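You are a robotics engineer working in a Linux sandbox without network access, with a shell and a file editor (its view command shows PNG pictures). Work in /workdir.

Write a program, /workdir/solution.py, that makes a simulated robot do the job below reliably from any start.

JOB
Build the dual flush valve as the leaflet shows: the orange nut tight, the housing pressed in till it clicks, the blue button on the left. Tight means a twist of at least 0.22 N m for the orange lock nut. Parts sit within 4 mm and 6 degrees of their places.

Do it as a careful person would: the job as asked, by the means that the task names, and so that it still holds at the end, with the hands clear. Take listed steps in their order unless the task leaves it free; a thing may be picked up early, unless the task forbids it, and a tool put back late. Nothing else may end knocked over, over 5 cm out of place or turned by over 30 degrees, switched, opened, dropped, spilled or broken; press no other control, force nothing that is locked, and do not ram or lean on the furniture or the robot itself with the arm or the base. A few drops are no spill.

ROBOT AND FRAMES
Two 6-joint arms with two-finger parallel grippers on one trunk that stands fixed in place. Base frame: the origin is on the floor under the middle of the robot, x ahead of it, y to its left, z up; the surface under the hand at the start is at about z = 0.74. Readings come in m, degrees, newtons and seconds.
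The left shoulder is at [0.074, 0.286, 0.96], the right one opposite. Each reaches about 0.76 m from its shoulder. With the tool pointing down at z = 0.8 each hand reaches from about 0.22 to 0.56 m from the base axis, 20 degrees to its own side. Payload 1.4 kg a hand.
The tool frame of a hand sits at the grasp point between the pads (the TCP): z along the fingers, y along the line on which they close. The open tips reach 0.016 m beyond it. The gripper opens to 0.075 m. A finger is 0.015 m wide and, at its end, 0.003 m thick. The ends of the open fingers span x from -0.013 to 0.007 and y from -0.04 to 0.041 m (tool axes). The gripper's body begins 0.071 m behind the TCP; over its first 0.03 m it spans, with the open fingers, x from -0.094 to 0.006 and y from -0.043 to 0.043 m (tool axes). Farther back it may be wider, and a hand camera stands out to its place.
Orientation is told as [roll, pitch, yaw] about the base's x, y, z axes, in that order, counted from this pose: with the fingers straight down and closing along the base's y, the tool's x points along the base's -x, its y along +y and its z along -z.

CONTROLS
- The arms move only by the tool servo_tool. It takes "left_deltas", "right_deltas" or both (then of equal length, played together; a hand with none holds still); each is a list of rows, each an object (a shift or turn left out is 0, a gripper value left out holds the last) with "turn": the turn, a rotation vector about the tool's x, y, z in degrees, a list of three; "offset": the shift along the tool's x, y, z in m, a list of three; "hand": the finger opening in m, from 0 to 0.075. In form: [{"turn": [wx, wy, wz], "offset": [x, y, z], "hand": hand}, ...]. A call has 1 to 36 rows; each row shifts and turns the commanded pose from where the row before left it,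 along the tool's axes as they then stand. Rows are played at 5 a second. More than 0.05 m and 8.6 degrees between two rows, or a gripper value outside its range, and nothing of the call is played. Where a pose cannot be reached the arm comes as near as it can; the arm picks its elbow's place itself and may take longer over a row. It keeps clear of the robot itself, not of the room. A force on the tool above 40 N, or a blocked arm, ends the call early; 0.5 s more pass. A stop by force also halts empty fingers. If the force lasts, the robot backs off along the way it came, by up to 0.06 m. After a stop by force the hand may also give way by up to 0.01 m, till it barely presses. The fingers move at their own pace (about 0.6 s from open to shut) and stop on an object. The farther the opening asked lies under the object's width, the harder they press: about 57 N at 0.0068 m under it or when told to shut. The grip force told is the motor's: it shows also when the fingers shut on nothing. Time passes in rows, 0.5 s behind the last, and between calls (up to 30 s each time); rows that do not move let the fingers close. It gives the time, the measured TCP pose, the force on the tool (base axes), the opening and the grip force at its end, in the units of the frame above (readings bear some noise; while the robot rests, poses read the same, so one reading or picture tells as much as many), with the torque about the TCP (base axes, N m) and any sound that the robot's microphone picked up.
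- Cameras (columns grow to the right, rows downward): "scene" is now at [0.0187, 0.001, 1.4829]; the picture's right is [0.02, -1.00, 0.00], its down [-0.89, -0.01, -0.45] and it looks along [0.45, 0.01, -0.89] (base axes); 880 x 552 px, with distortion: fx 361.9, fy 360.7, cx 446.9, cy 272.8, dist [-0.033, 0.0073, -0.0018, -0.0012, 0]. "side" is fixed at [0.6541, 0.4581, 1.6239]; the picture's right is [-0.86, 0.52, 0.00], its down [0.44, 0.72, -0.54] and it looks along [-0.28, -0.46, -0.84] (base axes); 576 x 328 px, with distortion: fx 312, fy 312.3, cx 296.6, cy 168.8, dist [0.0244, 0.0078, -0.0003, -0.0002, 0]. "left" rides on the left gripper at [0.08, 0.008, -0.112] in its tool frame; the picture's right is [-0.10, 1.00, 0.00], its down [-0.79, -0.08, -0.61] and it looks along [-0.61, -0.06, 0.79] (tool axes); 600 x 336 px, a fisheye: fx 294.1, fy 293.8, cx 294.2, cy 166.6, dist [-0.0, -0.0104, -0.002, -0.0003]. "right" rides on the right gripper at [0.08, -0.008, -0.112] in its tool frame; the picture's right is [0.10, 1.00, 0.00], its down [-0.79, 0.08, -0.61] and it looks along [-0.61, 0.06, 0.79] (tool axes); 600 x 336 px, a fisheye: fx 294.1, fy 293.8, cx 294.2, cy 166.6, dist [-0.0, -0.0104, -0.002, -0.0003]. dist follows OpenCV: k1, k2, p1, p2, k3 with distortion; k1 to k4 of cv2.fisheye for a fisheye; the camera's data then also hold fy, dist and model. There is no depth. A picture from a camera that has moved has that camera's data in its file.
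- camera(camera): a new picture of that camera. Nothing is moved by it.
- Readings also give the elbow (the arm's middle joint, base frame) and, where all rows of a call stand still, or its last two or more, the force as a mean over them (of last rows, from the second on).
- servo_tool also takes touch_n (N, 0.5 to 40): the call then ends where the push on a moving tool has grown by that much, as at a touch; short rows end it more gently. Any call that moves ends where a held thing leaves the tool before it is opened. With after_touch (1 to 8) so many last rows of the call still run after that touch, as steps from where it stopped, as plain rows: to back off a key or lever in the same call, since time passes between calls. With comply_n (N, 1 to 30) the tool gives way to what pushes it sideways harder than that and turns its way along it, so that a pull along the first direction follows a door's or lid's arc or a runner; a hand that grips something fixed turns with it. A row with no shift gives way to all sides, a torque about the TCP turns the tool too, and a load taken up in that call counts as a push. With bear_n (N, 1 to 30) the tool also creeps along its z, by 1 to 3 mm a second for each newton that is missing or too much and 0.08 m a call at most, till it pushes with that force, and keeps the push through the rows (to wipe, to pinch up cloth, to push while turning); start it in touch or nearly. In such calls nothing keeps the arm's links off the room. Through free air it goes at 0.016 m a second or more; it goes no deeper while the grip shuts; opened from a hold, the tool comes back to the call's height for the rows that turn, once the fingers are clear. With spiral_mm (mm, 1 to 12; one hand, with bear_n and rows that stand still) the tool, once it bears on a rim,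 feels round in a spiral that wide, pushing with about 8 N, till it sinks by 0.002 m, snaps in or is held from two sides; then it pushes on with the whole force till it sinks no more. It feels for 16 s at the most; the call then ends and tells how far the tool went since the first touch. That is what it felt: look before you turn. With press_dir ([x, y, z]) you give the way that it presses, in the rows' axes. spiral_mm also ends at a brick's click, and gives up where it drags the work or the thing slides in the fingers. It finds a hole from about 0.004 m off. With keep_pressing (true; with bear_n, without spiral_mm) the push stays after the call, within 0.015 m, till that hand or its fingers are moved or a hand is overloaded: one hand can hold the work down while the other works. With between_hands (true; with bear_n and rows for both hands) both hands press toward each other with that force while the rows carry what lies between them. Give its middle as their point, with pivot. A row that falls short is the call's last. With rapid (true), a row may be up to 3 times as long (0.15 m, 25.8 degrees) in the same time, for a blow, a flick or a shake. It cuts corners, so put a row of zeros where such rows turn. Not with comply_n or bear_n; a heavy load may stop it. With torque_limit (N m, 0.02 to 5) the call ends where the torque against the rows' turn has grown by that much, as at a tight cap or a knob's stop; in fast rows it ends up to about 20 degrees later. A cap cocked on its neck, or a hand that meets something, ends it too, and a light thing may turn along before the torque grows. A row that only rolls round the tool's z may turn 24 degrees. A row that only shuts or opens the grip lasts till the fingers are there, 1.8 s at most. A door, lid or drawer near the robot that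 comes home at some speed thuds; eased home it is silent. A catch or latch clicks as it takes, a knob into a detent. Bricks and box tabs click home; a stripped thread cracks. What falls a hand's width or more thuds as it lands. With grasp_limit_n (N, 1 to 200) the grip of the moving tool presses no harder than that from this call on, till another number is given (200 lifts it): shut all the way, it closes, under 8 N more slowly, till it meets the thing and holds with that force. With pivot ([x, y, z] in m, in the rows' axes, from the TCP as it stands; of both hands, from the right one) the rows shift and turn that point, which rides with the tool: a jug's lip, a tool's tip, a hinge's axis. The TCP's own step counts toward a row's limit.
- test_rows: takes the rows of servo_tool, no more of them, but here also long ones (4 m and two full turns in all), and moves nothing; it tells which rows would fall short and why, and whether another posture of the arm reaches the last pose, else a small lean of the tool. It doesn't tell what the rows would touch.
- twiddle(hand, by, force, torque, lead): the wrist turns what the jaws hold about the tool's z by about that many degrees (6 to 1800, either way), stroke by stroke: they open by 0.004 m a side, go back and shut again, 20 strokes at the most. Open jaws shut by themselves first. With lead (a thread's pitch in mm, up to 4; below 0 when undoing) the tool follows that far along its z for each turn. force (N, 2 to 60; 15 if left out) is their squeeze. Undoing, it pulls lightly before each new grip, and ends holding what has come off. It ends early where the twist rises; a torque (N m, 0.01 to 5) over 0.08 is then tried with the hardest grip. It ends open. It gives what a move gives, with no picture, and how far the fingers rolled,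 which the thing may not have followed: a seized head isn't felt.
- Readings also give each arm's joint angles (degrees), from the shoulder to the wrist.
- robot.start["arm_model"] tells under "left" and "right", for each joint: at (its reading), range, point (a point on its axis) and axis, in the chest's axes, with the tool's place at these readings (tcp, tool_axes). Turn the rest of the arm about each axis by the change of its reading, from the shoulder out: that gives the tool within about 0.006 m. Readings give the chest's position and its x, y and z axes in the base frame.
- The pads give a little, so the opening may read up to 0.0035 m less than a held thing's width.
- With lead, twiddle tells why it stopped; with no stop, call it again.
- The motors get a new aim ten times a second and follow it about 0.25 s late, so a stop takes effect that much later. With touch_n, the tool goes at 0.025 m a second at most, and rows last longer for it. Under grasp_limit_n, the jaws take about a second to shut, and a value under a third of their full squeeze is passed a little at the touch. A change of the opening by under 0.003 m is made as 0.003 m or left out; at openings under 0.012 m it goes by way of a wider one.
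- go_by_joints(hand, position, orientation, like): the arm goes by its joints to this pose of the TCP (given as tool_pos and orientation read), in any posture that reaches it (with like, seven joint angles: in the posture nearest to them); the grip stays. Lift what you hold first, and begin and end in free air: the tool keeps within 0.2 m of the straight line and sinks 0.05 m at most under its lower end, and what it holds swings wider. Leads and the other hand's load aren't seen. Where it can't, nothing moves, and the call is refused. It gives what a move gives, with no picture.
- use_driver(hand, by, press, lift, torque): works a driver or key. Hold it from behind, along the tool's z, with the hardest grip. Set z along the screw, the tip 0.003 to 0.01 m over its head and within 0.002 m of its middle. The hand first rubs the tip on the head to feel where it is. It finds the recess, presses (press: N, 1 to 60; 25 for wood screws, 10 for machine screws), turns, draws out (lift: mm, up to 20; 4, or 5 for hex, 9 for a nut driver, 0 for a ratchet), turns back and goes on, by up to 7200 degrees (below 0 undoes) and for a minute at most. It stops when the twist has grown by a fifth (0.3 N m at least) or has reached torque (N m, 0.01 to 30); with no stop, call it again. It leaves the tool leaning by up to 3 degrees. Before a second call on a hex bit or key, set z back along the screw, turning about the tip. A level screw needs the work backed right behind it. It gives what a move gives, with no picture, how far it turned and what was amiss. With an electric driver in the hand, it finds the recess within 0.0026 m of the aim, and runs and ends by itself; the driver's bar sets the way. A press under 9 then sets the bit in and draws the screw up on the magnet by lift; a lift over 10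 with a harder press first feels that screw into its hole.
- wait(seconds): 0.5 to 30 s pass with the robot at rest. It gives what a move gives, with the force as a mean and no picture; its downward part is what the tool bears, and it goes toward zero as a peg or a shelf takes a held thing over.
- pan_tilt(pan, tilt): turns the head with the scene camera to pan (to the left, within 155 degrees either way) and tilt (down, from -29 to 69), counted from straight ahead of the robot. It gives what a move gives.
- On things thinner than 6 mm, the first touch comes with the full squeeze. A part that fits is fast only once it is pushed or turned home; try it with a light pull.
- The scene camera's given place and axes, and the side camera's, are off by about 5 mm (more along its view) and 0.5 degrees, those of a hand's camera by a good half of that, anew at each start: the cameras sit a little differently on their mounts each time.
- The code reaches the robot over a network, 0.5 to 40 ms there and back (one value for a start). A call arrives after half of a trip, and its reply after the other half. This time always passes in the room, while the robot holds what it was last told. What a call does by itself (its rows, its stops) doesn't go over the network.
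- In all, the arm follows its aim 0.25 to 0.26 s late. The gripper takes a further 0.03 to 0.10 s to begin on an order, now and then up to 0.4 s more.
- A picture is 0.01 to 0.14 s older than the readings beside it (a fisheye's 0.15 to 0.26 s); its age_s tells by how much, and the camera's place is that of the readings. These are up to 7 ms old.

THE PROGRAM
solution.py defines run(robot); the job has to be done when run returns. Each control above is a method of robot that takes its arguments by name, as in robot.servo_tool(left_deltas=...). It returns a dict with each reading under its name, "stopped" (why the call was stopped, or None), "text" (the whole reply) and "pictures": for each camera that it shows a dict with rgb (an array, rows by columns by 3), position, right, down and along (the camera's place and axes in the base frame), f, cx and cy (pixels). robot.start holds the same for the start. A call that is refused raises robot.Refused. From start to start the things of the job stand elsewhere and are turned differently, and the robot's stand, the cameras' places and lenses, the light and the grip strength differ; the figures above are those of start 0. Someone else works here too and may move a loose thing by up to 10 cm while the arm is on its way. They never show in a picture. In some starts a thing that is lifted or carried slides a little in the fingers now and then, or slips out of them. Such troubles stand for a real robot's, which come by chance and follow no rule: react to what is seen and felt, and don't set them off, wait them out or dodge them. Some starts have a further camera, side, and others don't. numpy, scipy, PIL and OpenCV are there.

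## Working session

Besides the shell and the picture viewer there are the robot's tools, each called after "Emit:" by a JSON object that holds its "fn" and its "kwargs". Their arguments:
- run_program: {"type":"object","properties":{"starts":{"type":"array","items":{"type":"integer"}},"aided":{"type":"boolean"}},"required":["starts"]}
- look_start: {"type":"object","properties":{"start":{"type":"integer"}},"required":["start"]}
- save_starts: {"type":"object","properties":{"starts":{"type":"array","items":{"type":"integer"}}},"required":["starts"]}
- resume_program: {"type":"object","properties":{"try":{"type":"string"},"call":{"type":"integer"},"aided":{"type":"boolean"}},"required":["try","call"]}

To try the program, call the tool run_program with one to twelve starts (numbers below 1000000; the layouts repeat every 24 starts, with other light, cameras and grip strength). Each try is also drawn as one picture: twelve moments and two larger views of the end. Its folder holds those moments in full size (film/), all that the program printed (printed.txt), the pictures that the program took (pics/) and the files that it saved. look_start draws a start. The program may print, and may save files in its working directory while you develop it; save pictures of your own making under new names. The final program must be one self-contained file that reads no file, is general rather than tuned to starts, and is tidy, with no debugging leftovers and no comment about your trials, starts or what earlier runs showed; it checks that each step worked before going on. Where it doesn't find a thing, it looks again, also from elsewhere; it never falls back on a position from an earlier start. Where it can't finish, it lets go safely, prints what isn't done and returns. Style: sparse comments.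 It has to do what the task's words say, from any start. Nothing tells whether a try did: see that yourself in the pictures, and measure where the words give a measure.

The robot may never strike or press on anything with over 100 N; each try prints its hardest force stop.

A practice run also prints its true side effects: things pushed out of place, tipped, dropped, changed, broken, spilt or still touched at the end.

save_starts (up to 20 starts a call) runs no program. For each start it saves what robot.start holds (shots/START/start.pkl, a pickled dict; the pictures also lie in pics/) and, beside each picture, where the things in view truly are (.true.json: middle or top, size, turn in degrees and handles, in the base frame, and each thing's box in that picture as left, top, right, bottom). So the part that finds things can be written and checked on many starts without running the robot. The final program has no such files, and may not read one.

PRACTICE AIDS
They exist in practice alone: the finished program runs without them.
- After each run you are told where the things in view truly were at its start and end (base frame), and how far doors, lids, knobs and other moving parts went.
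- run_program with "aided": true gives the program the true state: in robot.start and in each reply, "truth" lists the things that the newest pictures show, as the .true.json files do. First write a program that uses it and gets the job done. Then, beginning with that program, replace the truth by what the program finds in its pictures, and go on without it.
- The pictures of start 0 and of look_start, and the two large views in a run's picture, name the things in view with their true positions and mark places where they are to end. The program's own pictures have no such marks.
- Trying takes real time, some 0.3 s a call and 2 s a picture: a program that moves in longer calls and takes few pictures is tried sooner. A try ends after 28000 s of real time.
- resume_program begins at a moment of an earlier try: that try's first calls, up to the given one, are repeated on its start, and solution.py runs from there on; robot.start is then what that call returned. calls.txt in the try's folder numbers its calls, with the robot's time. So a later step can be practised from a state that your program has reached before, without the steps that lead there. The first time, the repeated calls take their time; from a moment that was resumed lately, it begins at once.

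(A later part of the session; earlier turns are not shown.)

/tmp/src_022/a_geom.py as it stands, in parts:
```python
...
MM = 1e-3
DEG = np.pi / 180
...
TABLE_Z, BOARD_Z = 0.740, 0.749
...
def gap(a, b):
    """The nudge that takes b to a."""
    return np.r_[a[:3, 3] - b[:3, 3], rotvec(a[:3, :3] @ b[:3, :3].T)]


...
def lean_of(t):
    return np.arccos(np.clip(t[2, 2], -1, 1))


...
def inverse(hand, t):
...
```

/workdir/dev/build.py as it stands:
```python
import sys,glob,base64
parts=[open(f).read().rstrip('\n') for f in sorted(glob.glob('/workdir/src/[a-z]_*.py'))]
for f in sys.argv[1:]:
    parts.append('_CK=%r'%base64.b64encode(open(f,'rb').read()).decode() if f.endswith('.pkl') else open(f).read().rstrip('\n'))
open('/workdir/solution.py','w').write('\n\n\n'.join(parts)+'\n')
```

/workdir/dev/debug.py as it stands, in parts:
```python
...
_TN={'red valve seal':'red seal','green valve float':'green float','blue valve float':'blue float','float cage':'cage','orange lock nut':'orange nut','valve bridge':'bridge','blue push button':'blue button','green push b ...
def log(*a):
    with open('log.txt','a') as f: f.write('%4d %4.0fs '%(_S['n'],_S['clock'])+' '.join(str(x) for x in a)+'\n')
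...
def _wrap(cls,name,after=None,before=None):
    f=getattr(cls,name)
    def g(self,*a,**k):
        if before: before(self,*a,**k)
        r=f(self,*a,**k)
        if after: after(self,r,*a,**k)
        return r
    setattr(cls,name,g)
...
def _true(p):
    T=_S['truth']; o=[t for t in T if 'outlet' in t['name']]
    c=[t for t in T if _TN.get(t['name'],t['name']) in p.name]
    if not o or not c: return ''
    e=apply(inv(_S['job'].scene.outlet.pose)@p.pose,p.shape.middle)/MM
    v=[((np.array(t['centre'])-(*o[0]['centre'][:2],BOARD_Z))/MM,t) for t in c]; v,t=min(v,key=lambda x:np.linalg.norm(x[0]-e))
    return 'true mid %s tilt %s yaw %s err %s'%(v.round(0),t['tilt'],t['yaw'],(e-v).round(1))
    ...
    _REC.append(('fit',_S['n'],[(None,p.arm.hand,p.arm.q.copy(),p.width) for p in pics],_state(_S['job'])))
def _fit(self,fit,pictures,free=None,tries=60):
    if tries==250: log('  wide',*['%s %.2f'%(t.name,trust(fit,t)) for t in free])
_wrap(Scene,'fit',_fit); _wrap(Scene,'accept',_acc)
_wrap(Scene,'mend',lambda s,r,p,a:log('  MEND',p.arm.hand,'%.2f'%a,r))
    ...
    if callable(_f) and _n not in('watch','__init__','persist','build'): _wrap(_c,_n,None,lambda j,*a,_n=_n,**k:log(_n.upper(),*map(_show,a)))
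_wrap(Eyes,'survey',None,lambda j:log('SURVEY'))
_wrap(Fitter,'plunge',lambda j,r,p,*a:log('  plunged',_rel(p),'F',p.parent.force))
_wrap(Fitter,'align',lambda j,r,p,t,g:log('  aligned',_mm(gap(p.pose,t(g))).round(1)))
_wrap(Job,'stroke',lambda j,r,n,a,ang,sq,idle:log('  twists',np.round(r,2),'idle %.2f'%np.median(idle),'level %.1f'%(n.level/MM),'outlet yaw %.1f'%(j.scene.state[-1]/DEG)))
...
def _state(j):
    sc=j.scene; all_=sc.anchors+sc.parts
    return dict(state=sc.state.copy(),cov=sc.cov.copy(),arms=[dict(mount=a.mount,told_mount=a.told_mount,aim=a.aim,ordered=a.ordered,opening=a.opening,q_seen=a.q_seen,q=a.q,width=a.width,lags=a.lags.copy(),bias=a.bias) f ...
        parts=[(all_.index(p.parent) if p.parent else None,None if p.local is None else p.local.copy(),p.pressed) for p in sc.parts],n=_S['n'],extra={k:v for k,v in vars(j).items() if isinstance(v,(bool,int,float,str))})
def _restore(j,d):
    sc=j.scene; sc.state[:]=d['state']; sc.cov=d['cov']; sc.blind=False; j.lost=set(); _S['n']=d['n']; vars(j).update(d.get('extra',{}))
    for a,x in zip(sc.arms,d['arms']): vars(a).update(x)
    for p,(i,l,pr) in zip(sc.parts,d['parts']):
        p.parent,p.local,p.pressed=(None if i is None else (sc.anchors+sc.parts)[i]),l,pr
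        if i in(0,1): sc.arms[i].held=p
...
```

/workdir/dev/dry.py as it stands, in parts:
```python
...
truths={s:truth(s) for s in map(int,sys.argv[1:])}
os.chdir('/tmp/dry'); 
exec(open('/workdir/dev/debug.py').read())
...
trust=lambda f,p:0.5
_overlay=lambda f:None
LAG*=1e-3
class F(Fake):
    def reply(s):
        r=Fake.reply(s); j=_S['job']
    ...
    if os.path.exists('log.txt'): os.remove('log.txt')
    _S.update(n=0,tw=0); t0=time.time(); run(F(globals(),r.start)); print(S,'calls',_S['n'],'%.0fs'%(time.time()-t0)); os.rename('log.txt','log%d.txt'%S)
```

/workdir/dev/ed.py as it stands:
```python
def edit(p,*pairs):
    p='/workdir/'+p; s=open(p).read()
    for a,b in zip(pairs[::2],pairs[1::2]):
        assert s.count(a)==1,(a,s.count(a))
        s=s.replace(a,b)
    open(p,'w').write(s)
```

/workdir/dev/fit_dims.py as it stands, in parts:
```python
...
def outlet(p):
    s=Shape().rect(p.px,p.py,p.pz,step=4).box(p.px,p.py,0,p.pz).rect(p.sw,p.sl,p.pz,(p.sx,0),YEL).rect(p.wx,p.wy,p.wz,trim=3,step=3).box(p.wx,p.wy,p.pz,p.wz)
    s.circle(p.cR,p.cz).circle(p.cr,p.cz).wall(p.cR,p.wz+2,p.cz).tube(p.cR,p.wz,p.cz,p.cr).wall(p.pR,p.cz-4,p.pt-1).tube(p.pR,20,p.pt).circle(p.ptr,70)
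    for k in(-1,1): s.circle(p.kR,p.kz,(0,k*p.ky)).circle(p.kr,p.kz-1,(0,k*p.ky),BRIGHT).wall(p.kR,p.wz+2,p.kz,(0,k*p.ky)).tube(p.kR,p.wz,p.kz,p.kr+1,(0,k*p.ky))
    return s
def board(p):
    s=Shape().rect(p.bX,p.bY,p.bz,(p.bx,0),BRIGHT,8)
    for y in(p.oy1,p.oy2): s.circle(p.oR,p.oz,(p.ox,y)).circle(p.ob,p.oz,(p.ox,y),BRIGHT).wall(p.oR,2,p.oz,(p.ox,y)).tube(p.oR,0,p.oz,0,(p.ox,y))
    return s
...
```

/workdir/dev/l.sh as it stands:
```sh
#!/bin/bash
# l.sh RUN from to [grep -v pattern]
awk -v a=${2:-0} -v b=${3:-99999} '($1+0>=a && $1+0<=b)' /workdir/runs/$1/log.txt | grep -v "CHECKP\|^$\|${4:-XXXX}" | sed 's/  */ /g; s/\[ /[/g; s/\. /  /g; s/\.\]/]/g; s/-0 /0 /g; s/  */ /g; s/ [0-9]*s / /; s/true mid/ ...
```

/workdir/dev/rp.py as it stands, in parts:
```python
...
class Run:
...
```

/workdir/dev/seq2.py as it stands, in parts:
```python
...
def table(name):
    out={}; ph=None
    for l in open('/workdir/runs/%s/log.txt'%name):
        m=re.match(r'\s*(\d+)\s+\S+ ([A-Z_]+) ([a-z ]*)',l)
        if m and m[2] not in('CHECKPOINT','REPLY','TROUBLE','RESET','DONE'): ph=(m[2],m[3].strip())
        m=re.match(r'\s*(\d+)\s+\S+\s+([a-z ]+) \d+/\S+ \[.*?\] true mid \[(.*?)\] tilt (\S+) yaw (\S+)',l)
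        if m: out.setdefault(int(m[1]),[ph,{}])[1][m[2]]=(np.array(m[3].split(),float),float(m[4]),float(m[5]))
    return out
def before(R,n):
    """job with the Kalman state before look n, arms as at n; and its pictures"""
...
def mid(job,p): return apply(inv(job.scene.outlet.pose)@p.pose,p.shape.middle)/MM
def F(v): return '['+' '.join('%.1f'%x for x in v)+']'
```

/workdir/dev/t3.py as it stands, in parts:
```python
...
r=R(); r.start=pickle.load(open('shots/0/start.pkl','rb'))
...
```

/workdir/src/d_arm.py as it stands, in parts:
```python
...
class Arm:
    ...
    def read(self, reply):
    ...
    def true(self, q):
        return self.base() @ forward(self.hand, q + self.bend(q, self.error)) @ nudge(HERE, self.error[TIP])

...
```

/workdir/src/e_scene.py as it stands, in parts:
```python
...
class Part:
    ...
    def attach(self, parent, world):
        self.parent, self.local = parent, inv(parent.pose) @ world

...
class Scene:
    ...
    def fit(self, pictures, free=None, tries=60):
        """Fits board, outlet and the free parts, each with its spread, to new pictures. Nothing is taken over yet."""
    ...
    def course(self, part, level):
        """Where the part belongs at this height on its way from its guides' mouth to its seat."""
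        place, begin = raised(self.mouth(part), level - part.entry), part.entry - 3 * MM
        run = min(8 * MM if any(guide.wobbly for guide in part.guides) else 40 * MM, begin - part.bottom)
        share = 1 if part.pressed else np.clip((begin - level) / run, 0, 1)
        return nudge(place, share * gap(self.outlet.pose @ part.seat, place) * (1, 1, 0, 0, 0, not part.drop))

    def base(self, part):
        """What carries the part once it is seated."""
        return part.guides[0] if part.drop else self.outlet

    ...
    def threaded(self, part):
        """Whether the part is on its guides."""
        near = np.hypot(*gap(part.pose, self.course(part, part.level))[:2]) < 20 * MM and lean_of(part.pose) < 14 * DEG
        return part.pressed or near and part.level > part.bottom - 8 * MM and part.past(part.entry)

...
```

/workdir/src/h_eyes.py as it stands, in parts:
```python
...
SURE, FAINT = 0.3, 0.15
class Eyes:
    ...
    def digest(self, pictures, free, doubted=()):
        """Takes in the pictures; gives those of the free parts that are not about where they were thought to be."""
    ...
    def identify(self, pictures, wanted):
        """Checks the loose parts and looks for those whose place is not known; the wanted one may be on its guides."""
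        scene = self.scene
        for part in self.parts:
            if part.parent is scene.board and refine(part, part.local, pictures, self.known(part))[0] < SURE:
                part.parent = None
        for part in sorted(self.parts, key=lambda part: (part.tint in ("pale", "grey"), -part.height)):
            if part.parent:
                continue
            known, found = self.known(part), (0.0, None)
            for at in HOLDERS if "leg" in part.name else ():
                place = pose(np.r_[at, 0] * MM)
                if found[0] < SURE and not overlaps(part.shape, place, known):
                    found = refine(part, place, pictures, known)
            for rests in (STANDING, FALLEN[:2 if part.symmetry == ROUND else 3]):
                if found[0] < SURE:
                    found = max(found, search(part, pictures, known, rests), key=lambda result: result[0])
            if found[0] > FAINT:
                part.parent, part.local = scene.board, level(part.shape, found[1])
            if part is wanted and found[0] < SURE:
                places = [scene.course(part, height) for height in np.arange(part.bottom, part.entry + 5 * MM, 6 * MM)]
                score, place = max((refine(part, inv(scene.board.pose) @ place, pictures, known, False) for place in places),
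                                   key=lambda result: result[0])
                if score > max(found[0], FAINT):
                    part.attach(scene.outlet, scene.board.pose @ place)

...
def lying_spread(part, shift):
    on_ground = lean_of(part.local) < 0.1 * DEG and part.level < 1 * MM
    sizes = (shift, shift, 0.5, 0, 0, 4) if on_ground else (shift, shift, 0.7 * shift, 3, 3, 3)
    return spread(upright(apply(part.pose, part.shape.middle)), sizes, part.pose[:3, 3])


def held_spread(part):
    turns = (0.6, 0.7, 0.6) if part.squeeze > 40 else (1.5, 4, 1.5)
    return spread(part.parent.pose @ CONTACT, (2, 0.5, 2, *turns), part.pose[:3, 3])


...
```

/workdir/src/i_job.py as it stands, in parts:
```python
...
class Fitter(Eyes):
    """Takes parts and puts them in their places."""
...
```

```bash
cd /workdir && cat src/d_arm.py && cat dev/rp.py dev/seq2.py dev/fake.py
```

```text
# ---------------------------------------------------------------- soft arms

LIMITS = np.radians([[-148, 173], [-88, 118], [14, 175], [-88, 88], [2, 178], [-118, 118]])
SPARE = np.radians([3, 3, 11, 3, 3, 3])
STIFFNESS = np.array([80.0, 80.0, 80.0, 10.0, 10.0, 10.0])
LAG = np.radians([0.25, 1.0, 0.65, 0.6, 0.6, 0.6])
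SCATTER = np.radians([0.05, 0.18, 0.3, 0.12, 0.07, 0.08])
OPEN = 0.075
LINKS = 15

# An arm's error state: joint offsets, sag, nudges of its base and of its tool, and play in the joints.
ERRORS = 27
OFFSET, SAG, BASE, TIP, PLAY = slice(0, 6), slice(6, 9), slice(9, 15), slice(15, 21), slice(21, ERRORS)
PLAY_SPREAD = np.radians([0.15, 0.15, 0.15, 0.25, 0.25, 0.25])
ARM_SPREAD = np.r_[np.radians([0.7, 0.7, 0.8, 2.5, 2.2, 2.2, 1.5, 1.5, 1.5]),
                   np.repeat([2 * MM, 0.5 * DEG, 1 * MM, 0.3 * DEG], 3), PLAY_SPREAD]
TRIMMED_AT = np.radians([0, 15, 90, 75, 90, 0])


def pose_read(reply, hand):
    turn = Rotation.from_euler("xyz", reply[hand + "_orientation"], degrees=True).as_matrix()
    return pose(reply[hand + "_tool_pos"], turn @ DOWN)


def row_between(a, b):
    step = inv(a) @ b
    return {"offset": step[:3, 3].round(4).tolist(), "turn": np.degrees(rotvec(step[:3, :3])).round(2).tolist()}


class Arm:
    """Keeps the commanded joint angles, and a model of where the tool truly is at given readings."""

    def __init__(self, robot, hand, error):
        self.robot, self.hand, self.error = robot, hand, error
        self.other = self.parent = self.held = None
        self.clicked = False
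        self.read(robot.start)
        self.aim = self.q_seen = self.q
        self.lags, self.bias = np.array([LAG, LAG]), np.zeros(6)
        self.ordered = pose_read(robot.start, hand)
        self.opening = OPEN
        self.told_mount = inv(pose_read(robot.start, hand)) @ Picture(robot.start["pictures"][hand]).told
        self.mount = self.told_mount

    def read(self, reply):
        self.q = inverse(self.hand, pose_read(reply, self.hand))
        if self.q is None:
            self.q = np.radians(np.delete(reply[self.hand + "_joint angles"], 2))
        self.width = reply[self.hand + "_grip_width"]
        self.force = np.array(reply[self.hand + "_contact_force"])
        self.torque = np.array(reply[self.hand + "_wrist_torque"])
        self.clicked |= "heard: snap" in reply.get("text", "")

    def bend(self, q, error):
        pitch = np.cumsum(q[1:4])
        reach = np.array([0.264 * np.sin(pitch[0]), 0.252 * np.sin(pitch[1] - 0.24), 0.15 * np.sin(pitch[2])])
        sag = np.r_[0, error[SAG] * np.cumsum(reach[::-1])[::-1], 0, 0]
        return error[OFFSET] + sag + error[PLAY]

    def prior(self):
        """The errors' covariance. In one posture the offsets hardly move the tool from where it is read."""
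        root = np.diag(ARM_SPREAD)
        bends = np.array([self.bend(TRIMMED_AT, error) for error in root[:BASE.start]])
        root[BASE][:3, :BASE.start] = -self.jacobian(np.zeros(3), TRIMMED_AT)[:3] @ bends.T
        return root @ root.T

    def base(self):
        shoulder = pose((0.06, 0.3 * SIDE[self.hand], 0.96))
        return nudge(shoulder, self.error[BASE]) @ inv(shoulder)

    def true(self, q):
        return self.base() @ forward(self.hand, q + self.bend(q, self.error)) @ nudge(HERE, self.error[TIP])

    def solve(self, tool, spare=1.0):
        """The readings at which the tool is truly at this pose with some travel to spare, or None."""
        links = inverse(self.hand, inv(self.base()) @ tool @ inv(nudge(HERE, self.error[TIP])))
        if links is None:
            return None
        q = links - self.bend(links - self.bend(links, self.error), self.error)
        return q if np.all((q > LIMITS[:, 0] + spare * SPARE) & (q < LIMITS[:, 1] - spare * SPARE)) else None

    def headroom(self, tool, height):
        """How much of this height the tool can rise from that pose."""
        return next((h for h in np.arange(height, 0, -5 * MM) if self.solve(raised(tool, h)) is not None), 0)

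    @property
    def pose(self):
        return self.true(self.q)

    def jacobian(self, point, q=None):
        tool, points, axes = linkage(self.hand, self.q if q is None else q)
        return np.hstack([np.cross(axes, apply(tool, point) - points), axes]).T

    def balls(self, q, width):
        """Rows of centre and radius that outline the gripper and the arm."""
        gripper = gripper_balls(round(width / MM))
        _, joints, axes = linkage(self.hand, q + self.bend(q, self.error))
        links = [np.linspace(joints[i], joints[i + 1], n)[1:] for i, n in ((1, 7), (2, 7), (3, 3))]
        links = apply(self.base(), np.vstack(links + [joints[4] + 0.04 * SIDE[self.hand] * axes[4]]))
        return np.vstack([np.c_[apply(self.true(q), gripper[:, :3]), gripper[:, 3]], np.c_[links, [0.055] * LINKS]])

    def command(self, aims, rest=3, **options):
        aims = [np.clip(q, LIMITS[:, 0] + 0.3 * DEG, LIMITS[:, 1] - 0.3 * DEG) for q in aims]
        rows, last = [], self.aim
        for aim in aims:
            step = gap(forward(self.hand, aim), forward(self.hand, last))
            n = int(max(np.linalg.norm(step[:3]) / 0.04, np.linalg.norm(step[3:]) / (7 * DEG))) + 1
            for q in np.linspace(last, aim, n + 1)[1:]:
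                rows.append(row_between(self.ordered, forward(self.hand, q)))
                self.ordered = self.ordered @ pose(rows[-1]["offset"], rot(np.radians(rows[-1]["turn"])))
            last = aim
        rows += [{}] * rest
        rows[0] = {**rows[0], "hand": self.opening}
        for i in range(0, len(rows), 36):
            try:
                reply = self.robot.servo_tool(**{self.hand + "_deltas": rows[i:i + 36]}, **options)
            except self.robot.Refused as refusal:
                self.reset()
                raise Trouble(str(refusal)) from refusal
            self.read(reply)
            self.other.read(reply)
            if reply["stopped"] or "out of reach" in reply["text"] or "leant on" in reply["text"]:
                self.reset()
                raise Trouble("the %s arm was held up: %s" % (self.hand, reply["stopped"] or "no room"))
        self.aim = last
        return reply

    def reset(self):
        """Makes the present pose the commanded one."""
        self.aim, self.ordered, self.bias = self.q, forward(self.hand, self.q), np.zeros(6)
        angles = Rotation.from_matrix(self.ordered[:3, :3] @ DOWN).as_euler("xyz", degrees=True)
        try:
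            self.read(self.robot.go_by_joints(hand=self.hand, position=self.ordered[:3, 3].tolist(), orientation=angles.tolist(),
                                              like=np.insert(np.degrees(self.q), 2, 0).tolist()))
        except self.robot.Refused as refusal:
            print("The %s arm keeps its last command: %s" % (self.hand, refusal))

    def lag(self, way):
        return np.where(way < 0, -self.lags[0], self.lags[1])

    def learn(self, moved):
        """Notes how far the joints that moved through free air trail their aims."""
        lead = self.aim - self.q
        for way, lags in zip((-1, 1), self.lags):
            seen = np.clip(way * lead, 0.5 * LAG, 2 * LAG)
            lags += 0.4 * (way * moved > 0.2 * DEG) * (seen - lags)

    def follow(self, path, rest=4, bias=None, **options):
        """Goes through these readings, aiming ahead of each joint by its friction and, to press, by bias."""
        lead, last, aims = np.clip(self.aim - self.bias - self.q, -1.5 * LAG, 1.5 * LAG), self.q, []
        moved, pressing = np.zeros(6), bias is not None
        biases = np.linspace(self.bias, bias if pressing else np.zeros(6), len(path) + 1)[1:]
        for q, self.bias in zip(path, biases):
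            moves = np.abs(q - last) > 0.15 * DEG
            lead = np.where(moves, self.lag(q - last), lead)
            moved = np.where(moves, q - last + moved * (moved * (q - last) > 0), moved)
            last = np.where(moves, q, last)
            aims.append(q + lead + self.bias)
        reply = self.command(aims, rest, **options)
        if not pressing:
            self.learn(moved * (np.abs(moved) > 0.8 * DEG))
        return reply

    def glide(self, goal, frame, step=10 * MM, push=None, **options):
        """Takes a frame that rides on the tool straight to goal, pressing down there with push newtons."""
        start = self.pose @ frame
        way = gap(goal, start)
        rows = int(max(np.linalg.norm(way[:3]) / step, np.linalg.norm(way[3:]) / (6 * DEG))) + 2
        path = [self.solve(nudge(start, way * share) @ inv(frame), 0) for share in np.linspace(0, 1, rows + 1)[1:]]
        if any(q is None for q in path):
            raise Misfit("the way is out of reach")
        bias = None if push is None else -push * self.jacobian(frame[:3, 3], path[-1])[2] / STIFFNESS
        return self.follow(path, bias=bias, **options)

    def rise(self, height):
        height = self.headroom(self.pose, height)
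        if height:
            self.glide(raised(self.pose, height), HERE)

    def relax(self):
        self.bias = np.zeros(6)
        self.command(np.linspace(self.aim, self.q, 4)[1:])

    def trim(self, goal, frame, weights):
        """One small step that brings the frame riding on the tool nearer to goal, by as few joints as will do."""
        miss = weights @ gap(goal, self.pose @ frame)
        slopes = weights @ self.jacobian(frame[:3, 3])
        before, lead, best = self.q, self.aim - self.q, (np.inf, None)
        for code in range(1, 64):
            use = (code >> np.arange(6) & 1) > 0
            step = np.zeros(6)
            part = slopes[:, use]
            step[use] = np.linalg.solve(part.T @ part + np.eye(use.sum()) / (3 * DEG) ** 2, part.T @ miss)
            slack = np.clip(1 - lead / self.lag(step), 0, 1)
            noise = use * SCATTER * (1 + 0.5 * slack) * np.linalg.norm(slopes, axis=0)
            best = min(best, (np.sum((miss - slopes @ step) ** 2) + np.sum(noise ** 2), code, step))
        step = best[2]
        lag = self.lag(step)
        self.command([np.where(step != 0, self.q + step + lag * np.maximum(lead / lag + 0.05, 0.9), self.aim)])
        self.learn(self.q - before)

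    def settle(self, goal, frame, weights, tries=6):
        for _ in range(tries):
            if self.miss(goal, frame, weights) < 1:
                return
            self.trim(goal, frame, weights)

    def miss(self, goal, frame, weights):
        miss = weights @ gap(goal, self.pose @ frame)
        return max(np.hypot(*miss[:2]), abs(miss[2]), np.hypot(*miss[3:5]), abs(miss[5]))

    def set_fingers(self, opening, rest=6, **options):
        self.opening = float(np.clip(opening, 0, OPEN))
        return self.command([self.aim], rest, **options)


def within(sideways, height, lean, yaw):
    """Weights for misses of a pose, from what is allowed in mm and degrees."""
    return np.diag(1 / np.array([sideways * MM, sideways * MM, height * MM, lean * DEG, lean * DEG, yaw * DEG]))
"""Offline replay: Run('021_start11').at(51) -> job, pictures (state after that fit)."""
exec(open('/workdir/dev/vis.py').read())
from PIL import Image
_src=open('/workdir/dev/debug.py').read(); _S={}
exec(_src[_src.index('def _state(j)'):_src.index('def _check(')])
def loadpic(f):
    x=json.load(open(f)); x['rgb']=np.array(Image.open(f[:-5]+'.png').convert('RGB')); return x
def rel(job,p):
    t=inv(job.scene.outlet.pose)@p.pose
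    return np.r_[t[:3,3]/MM,t[:2,2]/DEG,yaw_of(t)/DEG].round(1)
class Run:
    start=pickle.load(open('/workdir/shots/0/start.pkl','rb'))
    def __init__(s,name):
        s.d='/workdir/runs/'+name; s.rec=pickle.load(open(s.d+'/rec.pkl','rb'))
        calls=[int(l.split()[0]) for l in open(s.d+'/calls.txt') if 'camera' in l]
        files=sorted((f for f in glob.glob(s.d+'/pics/*.json') if '/000_' not in f and 'true' not in f),key=lambda f:int(f.split('/')[-1].split('_')[0]))
        s.files=dict(zip(calls,files)); s.fits={r[1]:r for r in s.rec if r[0]=='fit' and r[2]}
    def at(s,n):
        _,_,ps,state=s.fits[n]; job=Job(s); _restore(job,pickle.loads(pickle.dumps(state))); pics=[]
        for _,h,q,w in ps:
            k=max(c for c,f in s.files.items() if c<=n and f.endswith(h+'.json')); p=Picture(loadpic(s.files[k])); arm=job.arms[HANDS.index(h)]
            p.arm,p.width,p.mount=arm,w,arm.mount; p.camera=inv(job.scene.board.pose)@arm.pose@arm.mount; pics.append(prepare(p))
        return job,pics
    def cmds(s,a,b):
        for r in s.rec:
            if r[0]=='cmd' and a<=r[1]<=b: print(r[1],r[2][0],'aim',(r[3]/DEG).round(1),'q',(r[4]/DEG).round(1),'F',r[5],'w %.1f'%(r[7]/MM))
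def show(fit,thing,pic,w=120,h=100,sc=5,dots=True):
    ts=[t for t in fit.terms if t.picture is pic and t.thing is thing]; t=ts[0]
    u,v=pic.project(apply(t.place(fit.x),t.shape.middle))
    if not dots: t=Term(pic,t.shape,lambda x:pose((0,0,-1))); ts=[t]
    return draw(ts,fit.x,sc,(u,v,w,h))[::-1,::-1]
"""Replays the looks of ALIGN phases from the state before each look. looks(run, idx) yields n, job, pics, truth{name:(mid,tilt,yaw)}, phase"""
exec(open('/workdir/dev/rp.py').read())
import re
def table(name):
    out={}; ph=None
    for l in open('/workdir/runs/%s/log.txt'%name):
        m=re.match(r'\s*(\d+)\s+\S+ ([A-Z_]+) ([a-z ]*)',l)
        if m and m[2] not in('CHECKPOINT','REPLY','TROUBLE','RESET','DONE'): ph=(m[2],m[3].strip())
        m=re.match(r'\s*(\d+)\s+\S+\s+([a-z ]+) \d+/\S+ \[.*?\] true mid \[(.*?)\] tilt (\S+) yaw (\S+)',l)
        if m: out.setdefault(int(m[1]),[ph,{}])[1][m[2]]=(np.array(m[3].split(),float),float(m[4]),float(m[5]))
    return out
def before(R,n):
    """job with the Kalman state before look n, arms as at n; and its pictures"""
    job,pics=R.at(n); prev=max(k for k in R.fits if k<n-1); d=R.fits[prev][3]
    job.scene.state[:]=d['state']; job.scene.cov=d['cov'].copy()
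    for a,x in zip(job.arms,d['arms']): a.q_seen=x['q_seen']
    job.scene.age(); all_=job.scene.anchors+job.scene.parts
    for p,(i,l,pr) in zip(job.parts,d['parts']):
        if i is not None and all_[i] is p.parent: p.local=l.copy()
    return job,pics
def mid(job,p): return apply(inv(job.scene.outlet.pose)@p.pose,p.shape.middle)/MM
def F(v): return '['+' '.join('%.1f'%x for x in v)+']'
"""Kinematic stand-in for dry runs."""
import pickle,numpy as np
class Fake:
    class Refused(Exception): pass
    def __init__(s,g,start):
        s.g=g; s.start=start; s.T={h:g['pose_read'](start,h) for h in g['HANDS']}; s.w={h:.075 for h in s.T}; s.n=0
        s.M={h:g['inv'](s.T[h])@g['Picture'](start['pictures'][h]).told for h in s.T}
    def reply(s):
        r={'stopped':None,'text':''}
        for h,T in s.T.items():
            r[h+'_tool_pos']=T[:3,3]; r[h+'_orientation']=s.g['Rotation'].from_matrix(T[:3,:3]@s.g['DOWN']).as_euler('xyz',degrees=True)
            r[h+'_grip_width']=s.w[h]; r[h+'_contact_force']=r[h+'_wrist_torque']=[0,0,0]
        return r
    def servo_tool(s,**k):
        s.n+=1
        for h in s.T:
            for r in k.get(h+'_deltas',[]):
                assert np.linalg.norm(r.get('offset',0))<.05 and np.linalg.norm(r.get('turn',0))<8.6
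                s.T[h]=s.T[h]@s.g['pose'](r.get('offset',(0,0,0)),s.g['rot'](np.radians(r.get('turn',(0,0,0))))); s.w[h]=r.get('hand',s.w[h])
        return s.reply()
    def camera(s,camera):
        c=s.T[camera]@s.M[camera]
        return {'pictures':{camera:{**s.start['pictures'][camera],'position':c[:3,3],'right':c[:3,0],'down':c[:3,1],'along':c[:3,2]}}}
```

```bash
cd /workdir && cat > /tmp/e1.py <<'EOF'
exec(open('dev/ed.py').read())
edit('src/e_scene.py','''        near = np.hypot(*gap(part.pose, self.course(part, part.level))[:2]) < 20 * MM and lean_of(part.pose) < 14 * DEG
''','''        if not all(guide.parent for guide in part.guides):
            return False
        near = np.hypot(*gap(part.pose, self.course(part, part.level))[:2]) < 20 * MM and lean_of(part.pose) < 14 * DEG
''')
edit('src/h_eyes.py','''            if part is wanted and found[0] < SURE:''','''            if part is wanted and found[0] < SURE and all(guide.parent for guide in part.guides):''',
'''part.attach(scene.outlet, scene.board.pose @ place)''','''part.attach(scene.base(part), scene.board.pose @ place)''')
edit('dev/debug.py','''c=[t for t in T if _TN.get(t['name'],t['name']) in p.name]''','''c=[t for t in T if _TN.get(t['name'],t['name']) in ('button housing' if 'with' in p.name else p.name)]''',
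'''for p in sc.parts],n=_S['n'],''','''for p in sc.parts],joined=len(sc.parts)<12,n=_S['n'],''',
'''    for a,x in zip(sc.arms,d['arms']): vars(a).update(x)
''','''    for a,x in zip(sc.arms,d['arms']): vars(a).update(x)
    if d.get('joined'): sc.parts[8:10]=[sc.parts[9].joins]
''',
'''(all_.index(p.parent) if p.parent else None,''','''(all_.index(p.parent) if p.parent in all_ else None,''',
'''_wrap(Eyes,'survey',None,lambda j:log('SURVEY'))''','''_wrap(Eyes,'survey',None,lambda j:log('SURVEY'))
_wrap(Eyes,'inspect',None,lambda j,ps:log('INSPECT',*[p.name for p in ps]))
_wrap(Eyes,'reconsider',lambda j,r,p,pics,sz,so:log('  RECONSIDER',p.name,'%.2f'%so,r))''',
'''def _fit(self,fit,pictures,free=None,tries=60):
    if tries==250: log('  wide',*['%s %.2f'%(t.name,trust(fit,t)) for t in free])
_wrap(Scene,'fit',_fit); ''','')
edit('dev/dry.py','''        return r
    def go_by''','''        hs=[p for p in j.parts if p.joins]
        if hs and isinstance(hs[0].parent,Arm):
            a=hs[0].parent; q=inverse(a.hand,s.T[a.hand]); t=a.true(q)@hs[0].local
            if t[2,3]-BOARD_Z<hs[0].bottom+.3*MM and np.linalg.norm((t-j.scene.outlet.pose)[:2,3])<.005: r['text']='heard: snap'
        return r
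    def go_by''')
EOF
python /tmp/e1.py && (timeout 550 python dev/dry.py 0 1 2 3 4 5 6 7 8 9 10 11 > /tmp/dryA.txt 2>&1 & timeout 550 python dev/dry.py 0 > /dev/null 2>&1 ; wait); cat /tmp/dryA.txt | tail -50
```

```text
The red seal: it does not go home.
The red seal: it does not go home.
The red seal: it does not go home.
The red seal: it does not go home.
Stopped: the red seal could not be finished. Not done: red seal, overflow tube, green float, blue float, cage, orange nut, left leg, right leg, bridge, button housing, blue button, green button.
7 calls 400 13s
The red seal: it does not go home.
The red seal: it does not go home.
The red seal: it does not go home.
The red seal: it does not go home.
The red seal: it does not go home.
The red seal: it does not go home.
The red seal: it does not go home.
The red seal: it does not go home.
The red seal: it does not go home.
Stopped: the red seal could not be finished. Not done: red seal, overflow tube, green float, blue float, cage, orange nut, left leg, right leg, bridge, button housing, blue button, green button.
8 calls 425 16s
The red seal: it does not go home.
The red seal: it does not go home.
The red seal: it does not go home.
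The red seal: it does not go home.
The red seal: it does not go home.
The red seal: it does not go home.
The red seal: it does not go home.
The red seal: it does not go home.
The red seal: it does not go home.
Stopped: the red seal could not be finished. Not done: red seal, overflow tube, green float, blue float, cage, orange nut, left leg, right leg, bridge, button housing, blue button, green button.
9 calls 413 17s
The red seal: it does not go home.
The red seal: it does not go home.
The red seal: it does not go home.
The red seal: it does not go home.
The red seal: it does not go home.
The red seal: it does not go home.
The red seal: it does not go home.
The red seal: it does not go home.
The red seal: it does not go home.
Stopped: the red seal could not be finished. Not done: red seal, overflow tube, green float, blue float, cage, orange nut, left leg, right leg, bridge, button housing, blue button, green button.
10 calls 437 15s
The red seal: it does not go home.
The red seal: it does not go home.
The red seal: it does not go home.
The red seal: it does not go home.
The red seal: it does not go home.
The red seal: it does not go home.
The red seal: it does not go home.
The red seal: it does not go home.
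The red seal: it does not go home.
Stopped: the red seal could not be finished. Not done: red seal, overflow tube, green float, blue float, cage, orange nut, left leg, right leg, bridge, button housing, blue button, green button.
11 calls 401 16s
```

```bash
cd /workdir && cat > /tmp/e1.py <<'EOF'
exec(open('dev/ed.py').read())
edit('dev/dry.py',"os.chdir('/tmp/dry'); ","os.makedirs('/tmp/dry/%d'%os.getpid(),exist_ok=True); os.chdir('/tmp/dry/%d'%os.getpid())",
"os.rename('log.txt','log%d.txt'%S)","os.rename('log.txt','../log%d.txt'%S)",
"LAG*=1e-3","""LAG*=1e-3
_drive=Fitter.drive
Fitter.drive=lambda j,p,t,f,h:_drive(j,p,t,max(f,p.bottom) if h>10 else f,h)""")
EOF
python /tmp/e1.py && (timeout 550 python dev/dry.py 0 1 2 3 4 5 6 7 8 9 10 11 > /tmp/dryA.txt 2>&1 & timeout 550 python dev/dry.py 12 13 14 15 16 17 18 19 20 21 22 23 > /tmp/dryB.txt 2>&1 ; wait); cat /tmp/dryA.txt /tmp/dryB.txt | grep -v "nut is tight" | tail -70
```

```text
The valve is built.
0 calls 537 18s
The valve is built.
1 calls 536 19s
The valve is built.
2 calls 523 18s
The valve is built.
3 calls 537 18s
The valve is built.
4 calls 525 17s
The bridge: it cannot be set in as it is held.
The valve is built.
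5 calls 545 24s
The valve is built.
6 calls 514 20s
The bridge: it cannot be set in as it is held.
The valve is built.
7 calls 534 23s
The valve is built.
8 calls 533 20s
The valve is built.
9 calls 515 21s
The valve is built.
10 calls 533 19s
The bridge: it cannot be set in as it is held.
The valve is built.
11 calls 534 24s
The valve is built.
12 calls 525 17s
The valve is built.
13 calls 526 19s
The valve is built.
14 calls 516 18s
The valve is built.
15 calls 519 17s
The valve is built.
16 calls 515 18s
The valve is built.
17 calls 520 20s
The valve is built.
18 calls 500 19s
The valve is built.
19 calls 514 21s
The valve is built.
20 calls 552 19s
The valve is built.
21 calls 526 21s
The valve is built.
22 calls 528 20s
The valve is built.
23 calls 496 20s
```

```bash
cd /workdir && cat > /tmp/t_rec.py <<'EOF'
exec(open('/workdir/dev/seq2.py').read())
import sys,time
name=sys.argv[1]; R=Run(name); T=table(name)
for n in map(int,sys.argv[2:]):
    job,pics=before(R,n); ph,tr=T[n]
    held=[a.held for a in job.arms if a.held]
    for p in job.parts:
        if p.name in tr and (p in held or not held):
            t0=time.time()
            free={p:held_spread(p) if p in held else lying_spread(p,2.5)}
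            m=job.digest(pics,free,[p]); f=job.scene.fit(pics,free)
            print(n,ph,p.name,'missing' if m else '',F(mid(job,p)-tr[p.name][0]),'lean %.1f true %.1f'%(lean_of(p.pose)/DEG,tr[p.name][1]),'trust %.2f'%trust(f,p),'%.0fs'%(time.time()-t0))
EOF
W=170 dev/l.sh 022_start37 872 890 'settle|glide|fit ' | head -30; python /tmp/t_rec.py 022_start37 877 882 885; grep -n "button" runs/022_start29/log.txt | grep -v glide | cut -c1-190 | sed -n 30,75p
```

```text
 872 g [-1.1 1.8 -0.9 0.1 -0.1 0.1] F [1.4 1.4 2.8]
 873 wide button housing 0.39
 873 fit l B77/0.75 O125/0.48 z 1.3 zp 1.2
 873 button housing 153/0.41/0.34 [-122.2 15.4 8.4 -28.8 -33.5 -127.9] T [-123 8 12] tilt 0 yaw -42.0 err [-5.3 0.3 4.1]
 874 settle 1 0.6 [-0.3 0.4 -0.1 -0.9 1.2 -0.7]
 875 fingers left 0.0 -> 59.6 50.0
 876 g [2.5 0.8 -1.7 0.5 0.3 0.2] [-119.9 16.5 116.7 -28.5 -33.9 -128 ] F [-0.6 -0.4 -2.7]
 877 wide button housing 0.32
 877 fit l B104/0.69 O73/0.42 z 3.4 zp 1.5
 877 button housing 134/0.32/0.27 [-120.9 14 114.1 -28.2 -33.5 -128.3] T [-125 9 120] tilt 0 yaw -42.0 err [-1.8 -2.1 1.9]
 877 INSERT button housing
 877 PRESENT button housing
 879 OBSERVE button housing 
 880 THREAD button housing 0.1515 0.1440
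 880 ALIGN button housing 0.1515
 882 wide button housing 0.26
 882 wide bridge 0.47
 882 fit l B26/0.73 O0/0.00 r B80/0.86 O0/0.00 z 1.6 zp 2.3
 882 button housing 306/0.26/0.25 [3.5 4 184.8 0.6 -1.1 -0.6] T [-2 3 191] tilt 49 yaw 86.0 err [5.6 0.8 5.9]
 882 bridge 412/0.47/0.47 [0.7 1.6 140.6 0.2 0.2 0.1] T [0 0 146] tilt 0 yaw -90.0 err [0.7 1.6 0.1]
 883 g [-0.3 -1.1 -0.9 0.1 0.3 -0.2] [0.6 0.4 169.6 0.3 -0.1 -0.1] F [0.8 -0.2 2.6]
 885 wide button housing 0.23
 885 fit l B53/0.66 O0/0.00 r B80/0.86 O0/0.00 z 1.8 zp 1.2
 885 button housing 307/0.26/0.25 [2 1.7 169 -0.1 0 0.3] T [-3 1 175] tilt 50 yaw 87.0 err [4.9 0.7 6.1]
 885 bridge 412/0.45/0.45 [0.7 0.9 140.6 0.8 0.1 0.4] T [0 0 146] tilt 0 yaw -90.0 err [0.8 1 0.1]
 886 g [1.8 -1.7 3.9 -0.6 -0.7 -0.1] [3 -1.1 161.4 -0.7 0.6 0.4] F [1.2 0.2 3.5]
877 ('PICK', 'button housing left') button housing  [-1.7 -2.0 4.1] lean 42.2 true 0.0 trust 0.41 2s
882 ('ALIGN', 'button housing') button housing  [7.1 1.3 7.4] lean 10.7 true 49.0 trust 0.33 2s
885 ('ALIGN', 'button housing') button housing  [-7.0 1.3 -0.6] lean 50.0 true 50.0 trust 0.37 2s
1090: 810 1498s PLUNGE button housing 0.1515
1092: 812 1503s DRIVE button housing  0.1440 
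1096: 818 1508s   wide button housing 0.41
1099: 818 1508s        button housing 298/0.46/0.40 [   1.7    0.5  145.4   -0.4    0.4 -179.7] true mid [  1.   0. 157.] tilt 0 yaw -88.0 err [0.6 0.5 0.5]
1101: 818 1508s PRESS button housing 
1102: 818 1508s DRIVE button housing  0.1300 
1111: 828 1521s   wide button housing 0.42
1114: 828 1521s        button housing 245/0.48/0.41 [  -0.4   -1.   143.9   -1.1    0.6 -179.9] true mid [ -1.  -1. 156.] tilt 1 yaw -88.0 err [0.4 0.2 0. ]
1116: 828 1521s CENTRE button housing 
1120: 831 1524s        button housing 255/0.48/0.41 [ -1.2  -0.6 144.1  -0.1   0.2 179.9] true mid [ -2.   0. 156.] tilt 0 yaw -88.0 err [ 0.8 -0.5  0.2]
1124: 834 1526s        button housing 255/0.49/0.43 [ -0.4  -1.1 143.9  -0.    0.4 179.7] true mid [ -1.  -1. 156.] tilt 0 yaw -88.0 err [ 0.6 -0.  -0. ]
1128: 838 1529s        button housing 257/0.48/0.41 [  -0.5   -1.2  143.8    0.     0.4 -179.9] true mid [ -1.   0. 157.] tilt 1 yaw -88.0 err [ 0.5 -1.1 -1.1]
1129: 838 1529s RELEASE button housing
1130: 838 1529s LET_GO button housing  0.0425
1133: 842 1534s   wide button housing 0.54
1135: 842 1534s        button housing 381/0.55/0.55 [   0.3   -0.   143.9    0.4    0.1 -179.3] true mid [  0.   0. 156.] tilt 0 yaw -88.0 err [ 0.4  0.  -0. ]
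1136: 842 1534s DONE button housing [   0.3   -0.   144.     0.4    0.1 -179.3] off 0.5 true mid [  0.   0. 156.] tilt 0 yaw -88.0 err [0.4 0.  0.1] cpu 129 real 2969
1138: 842 1534s INSTALL blue button 
1139: 842 1534s FETCH blue button
1140: 842 1534s PICK blue button left [[0.48 0.   0.81] az -20 t 20] 0.0224
1142: 846 1550s   wide blue button 0.50
1144: 846 1550s        blue button 108/0.49/0.49 [  26.6 -129.     0.    -0.     0.    68.8] true mid [  30. -128.   24.] tilt 0 yaw 159.0 err [-3.4 -1.   0. ]
1146: 848 1553s   wide blue button 0.49
1148: 848 1553s        blue button 100/0.46/0.46 [  27.  -129.2    0.1    0.    -0.    66.9] true mid [  30. -128.   24.] tilt 0 yaw 159.0 err [-3.  -1.2  0.1]
1150: 850 1556s   wide blue button 0.48
1152: 850 1556s        blue button 104/0.48/0.48 [  27.  -129.2    0.1    0.    -0.    65.7] true mid [  30. -128.   24.] tilt 0 yaw 159.0 err [-3.  -1.2  0.1]
1156: 859 1571s   wide blue button 0.46
1158: 859 1571s        blue button 90/0.53/0.46 [  27.5 -129.1  111.9   -0.8   -0.5   65.2] true mid [  29. -128.  136.] tilt 2 yaw 156.0 err [-1.8 -1.3 -0.1]
1159: 859 1571s INSERT blue button
1160: 859 1571s PRESENT blue button
1161: 860 1578s OBSERVE blue button 
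1162: 861 1584s THREAD blue button  0.1560 0.1490
1163: 861 1584s ALIGN blue button  0.1560
1164: 863 1584s   wide blue button 0.45
1165: 863 1584s   wide button housing 0.51
1167: 863 1584s        blue button 164/0.50/0.45 [ -2.   11.5 190.7   0.7   0.1  89.5] true mid [ -2.  10. 214.] tilt 1 yaw -178.0 err [0.3 1.5 0.7]
1168: 863 1584s        button housing 415/0.51/0.51 [   0.3    1.   144.     0.3    0.5 -179.5] true mid [ -1.   0. 156.] tilt 0 yaw -88.0 err [1.3 1.1 0.1]
1171: 866 1587s        blue button 163/0.54/0.47 [  0.2  14.2 175.9   0.   -0.1  89.9] true mid [ -1.  13. 199.] tilt 0 yaw -178.0 err [1.2 1.2 0.9]
1172: 866 1587s        button housing 409/0.54/0.54 [   0.2    1.1  144.     0.3    0.5 -179.6] true mid [ -1.   0. 156.] tilt 0 yaw -88.0 err [1.3 1.2 0.1]
1176: 871 1592s        blue button 162/0.50/0.44 [  1.1  15.2 160.9  -0.6  -0.3  91.1] true mid [  0.  14. 184.] tilt 0 yaw -176.0 err [0.8 1.1 0.9]
1177: 871 1592s        button housing 369/0.54/0.54 [   0.3    0.7  144.     0.2    0.4 -179.7] true mid [ -1.   0. 156.] tilt 0 yaw -88.0 err [1.4 0.8 0.1]
1179: 871 1592s PLUNGE blue button 0.1560
1181: 872 1594s DRIVE blue button  0.1490 
1182: 875 1596s   wide blue button 0.44
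1183: 875 1596s   wide button housing 0.52
1185: 875 1596s        blue button 132/0.48/0.41 [ -0.2  15.6 147.8   0.5  -0.6  90.6] true mid [ -1.  15. 171.] tilt 2 yaw -176.0 err [1.  0.4 0.8]
```

```bash
cd /workdir && python dev/build.py dev/debug.py && rm -rf /tmp/src_023 && cp -r src /tmp/src_023 && wc -l solution.py
```

```text
2348 solution.py
```

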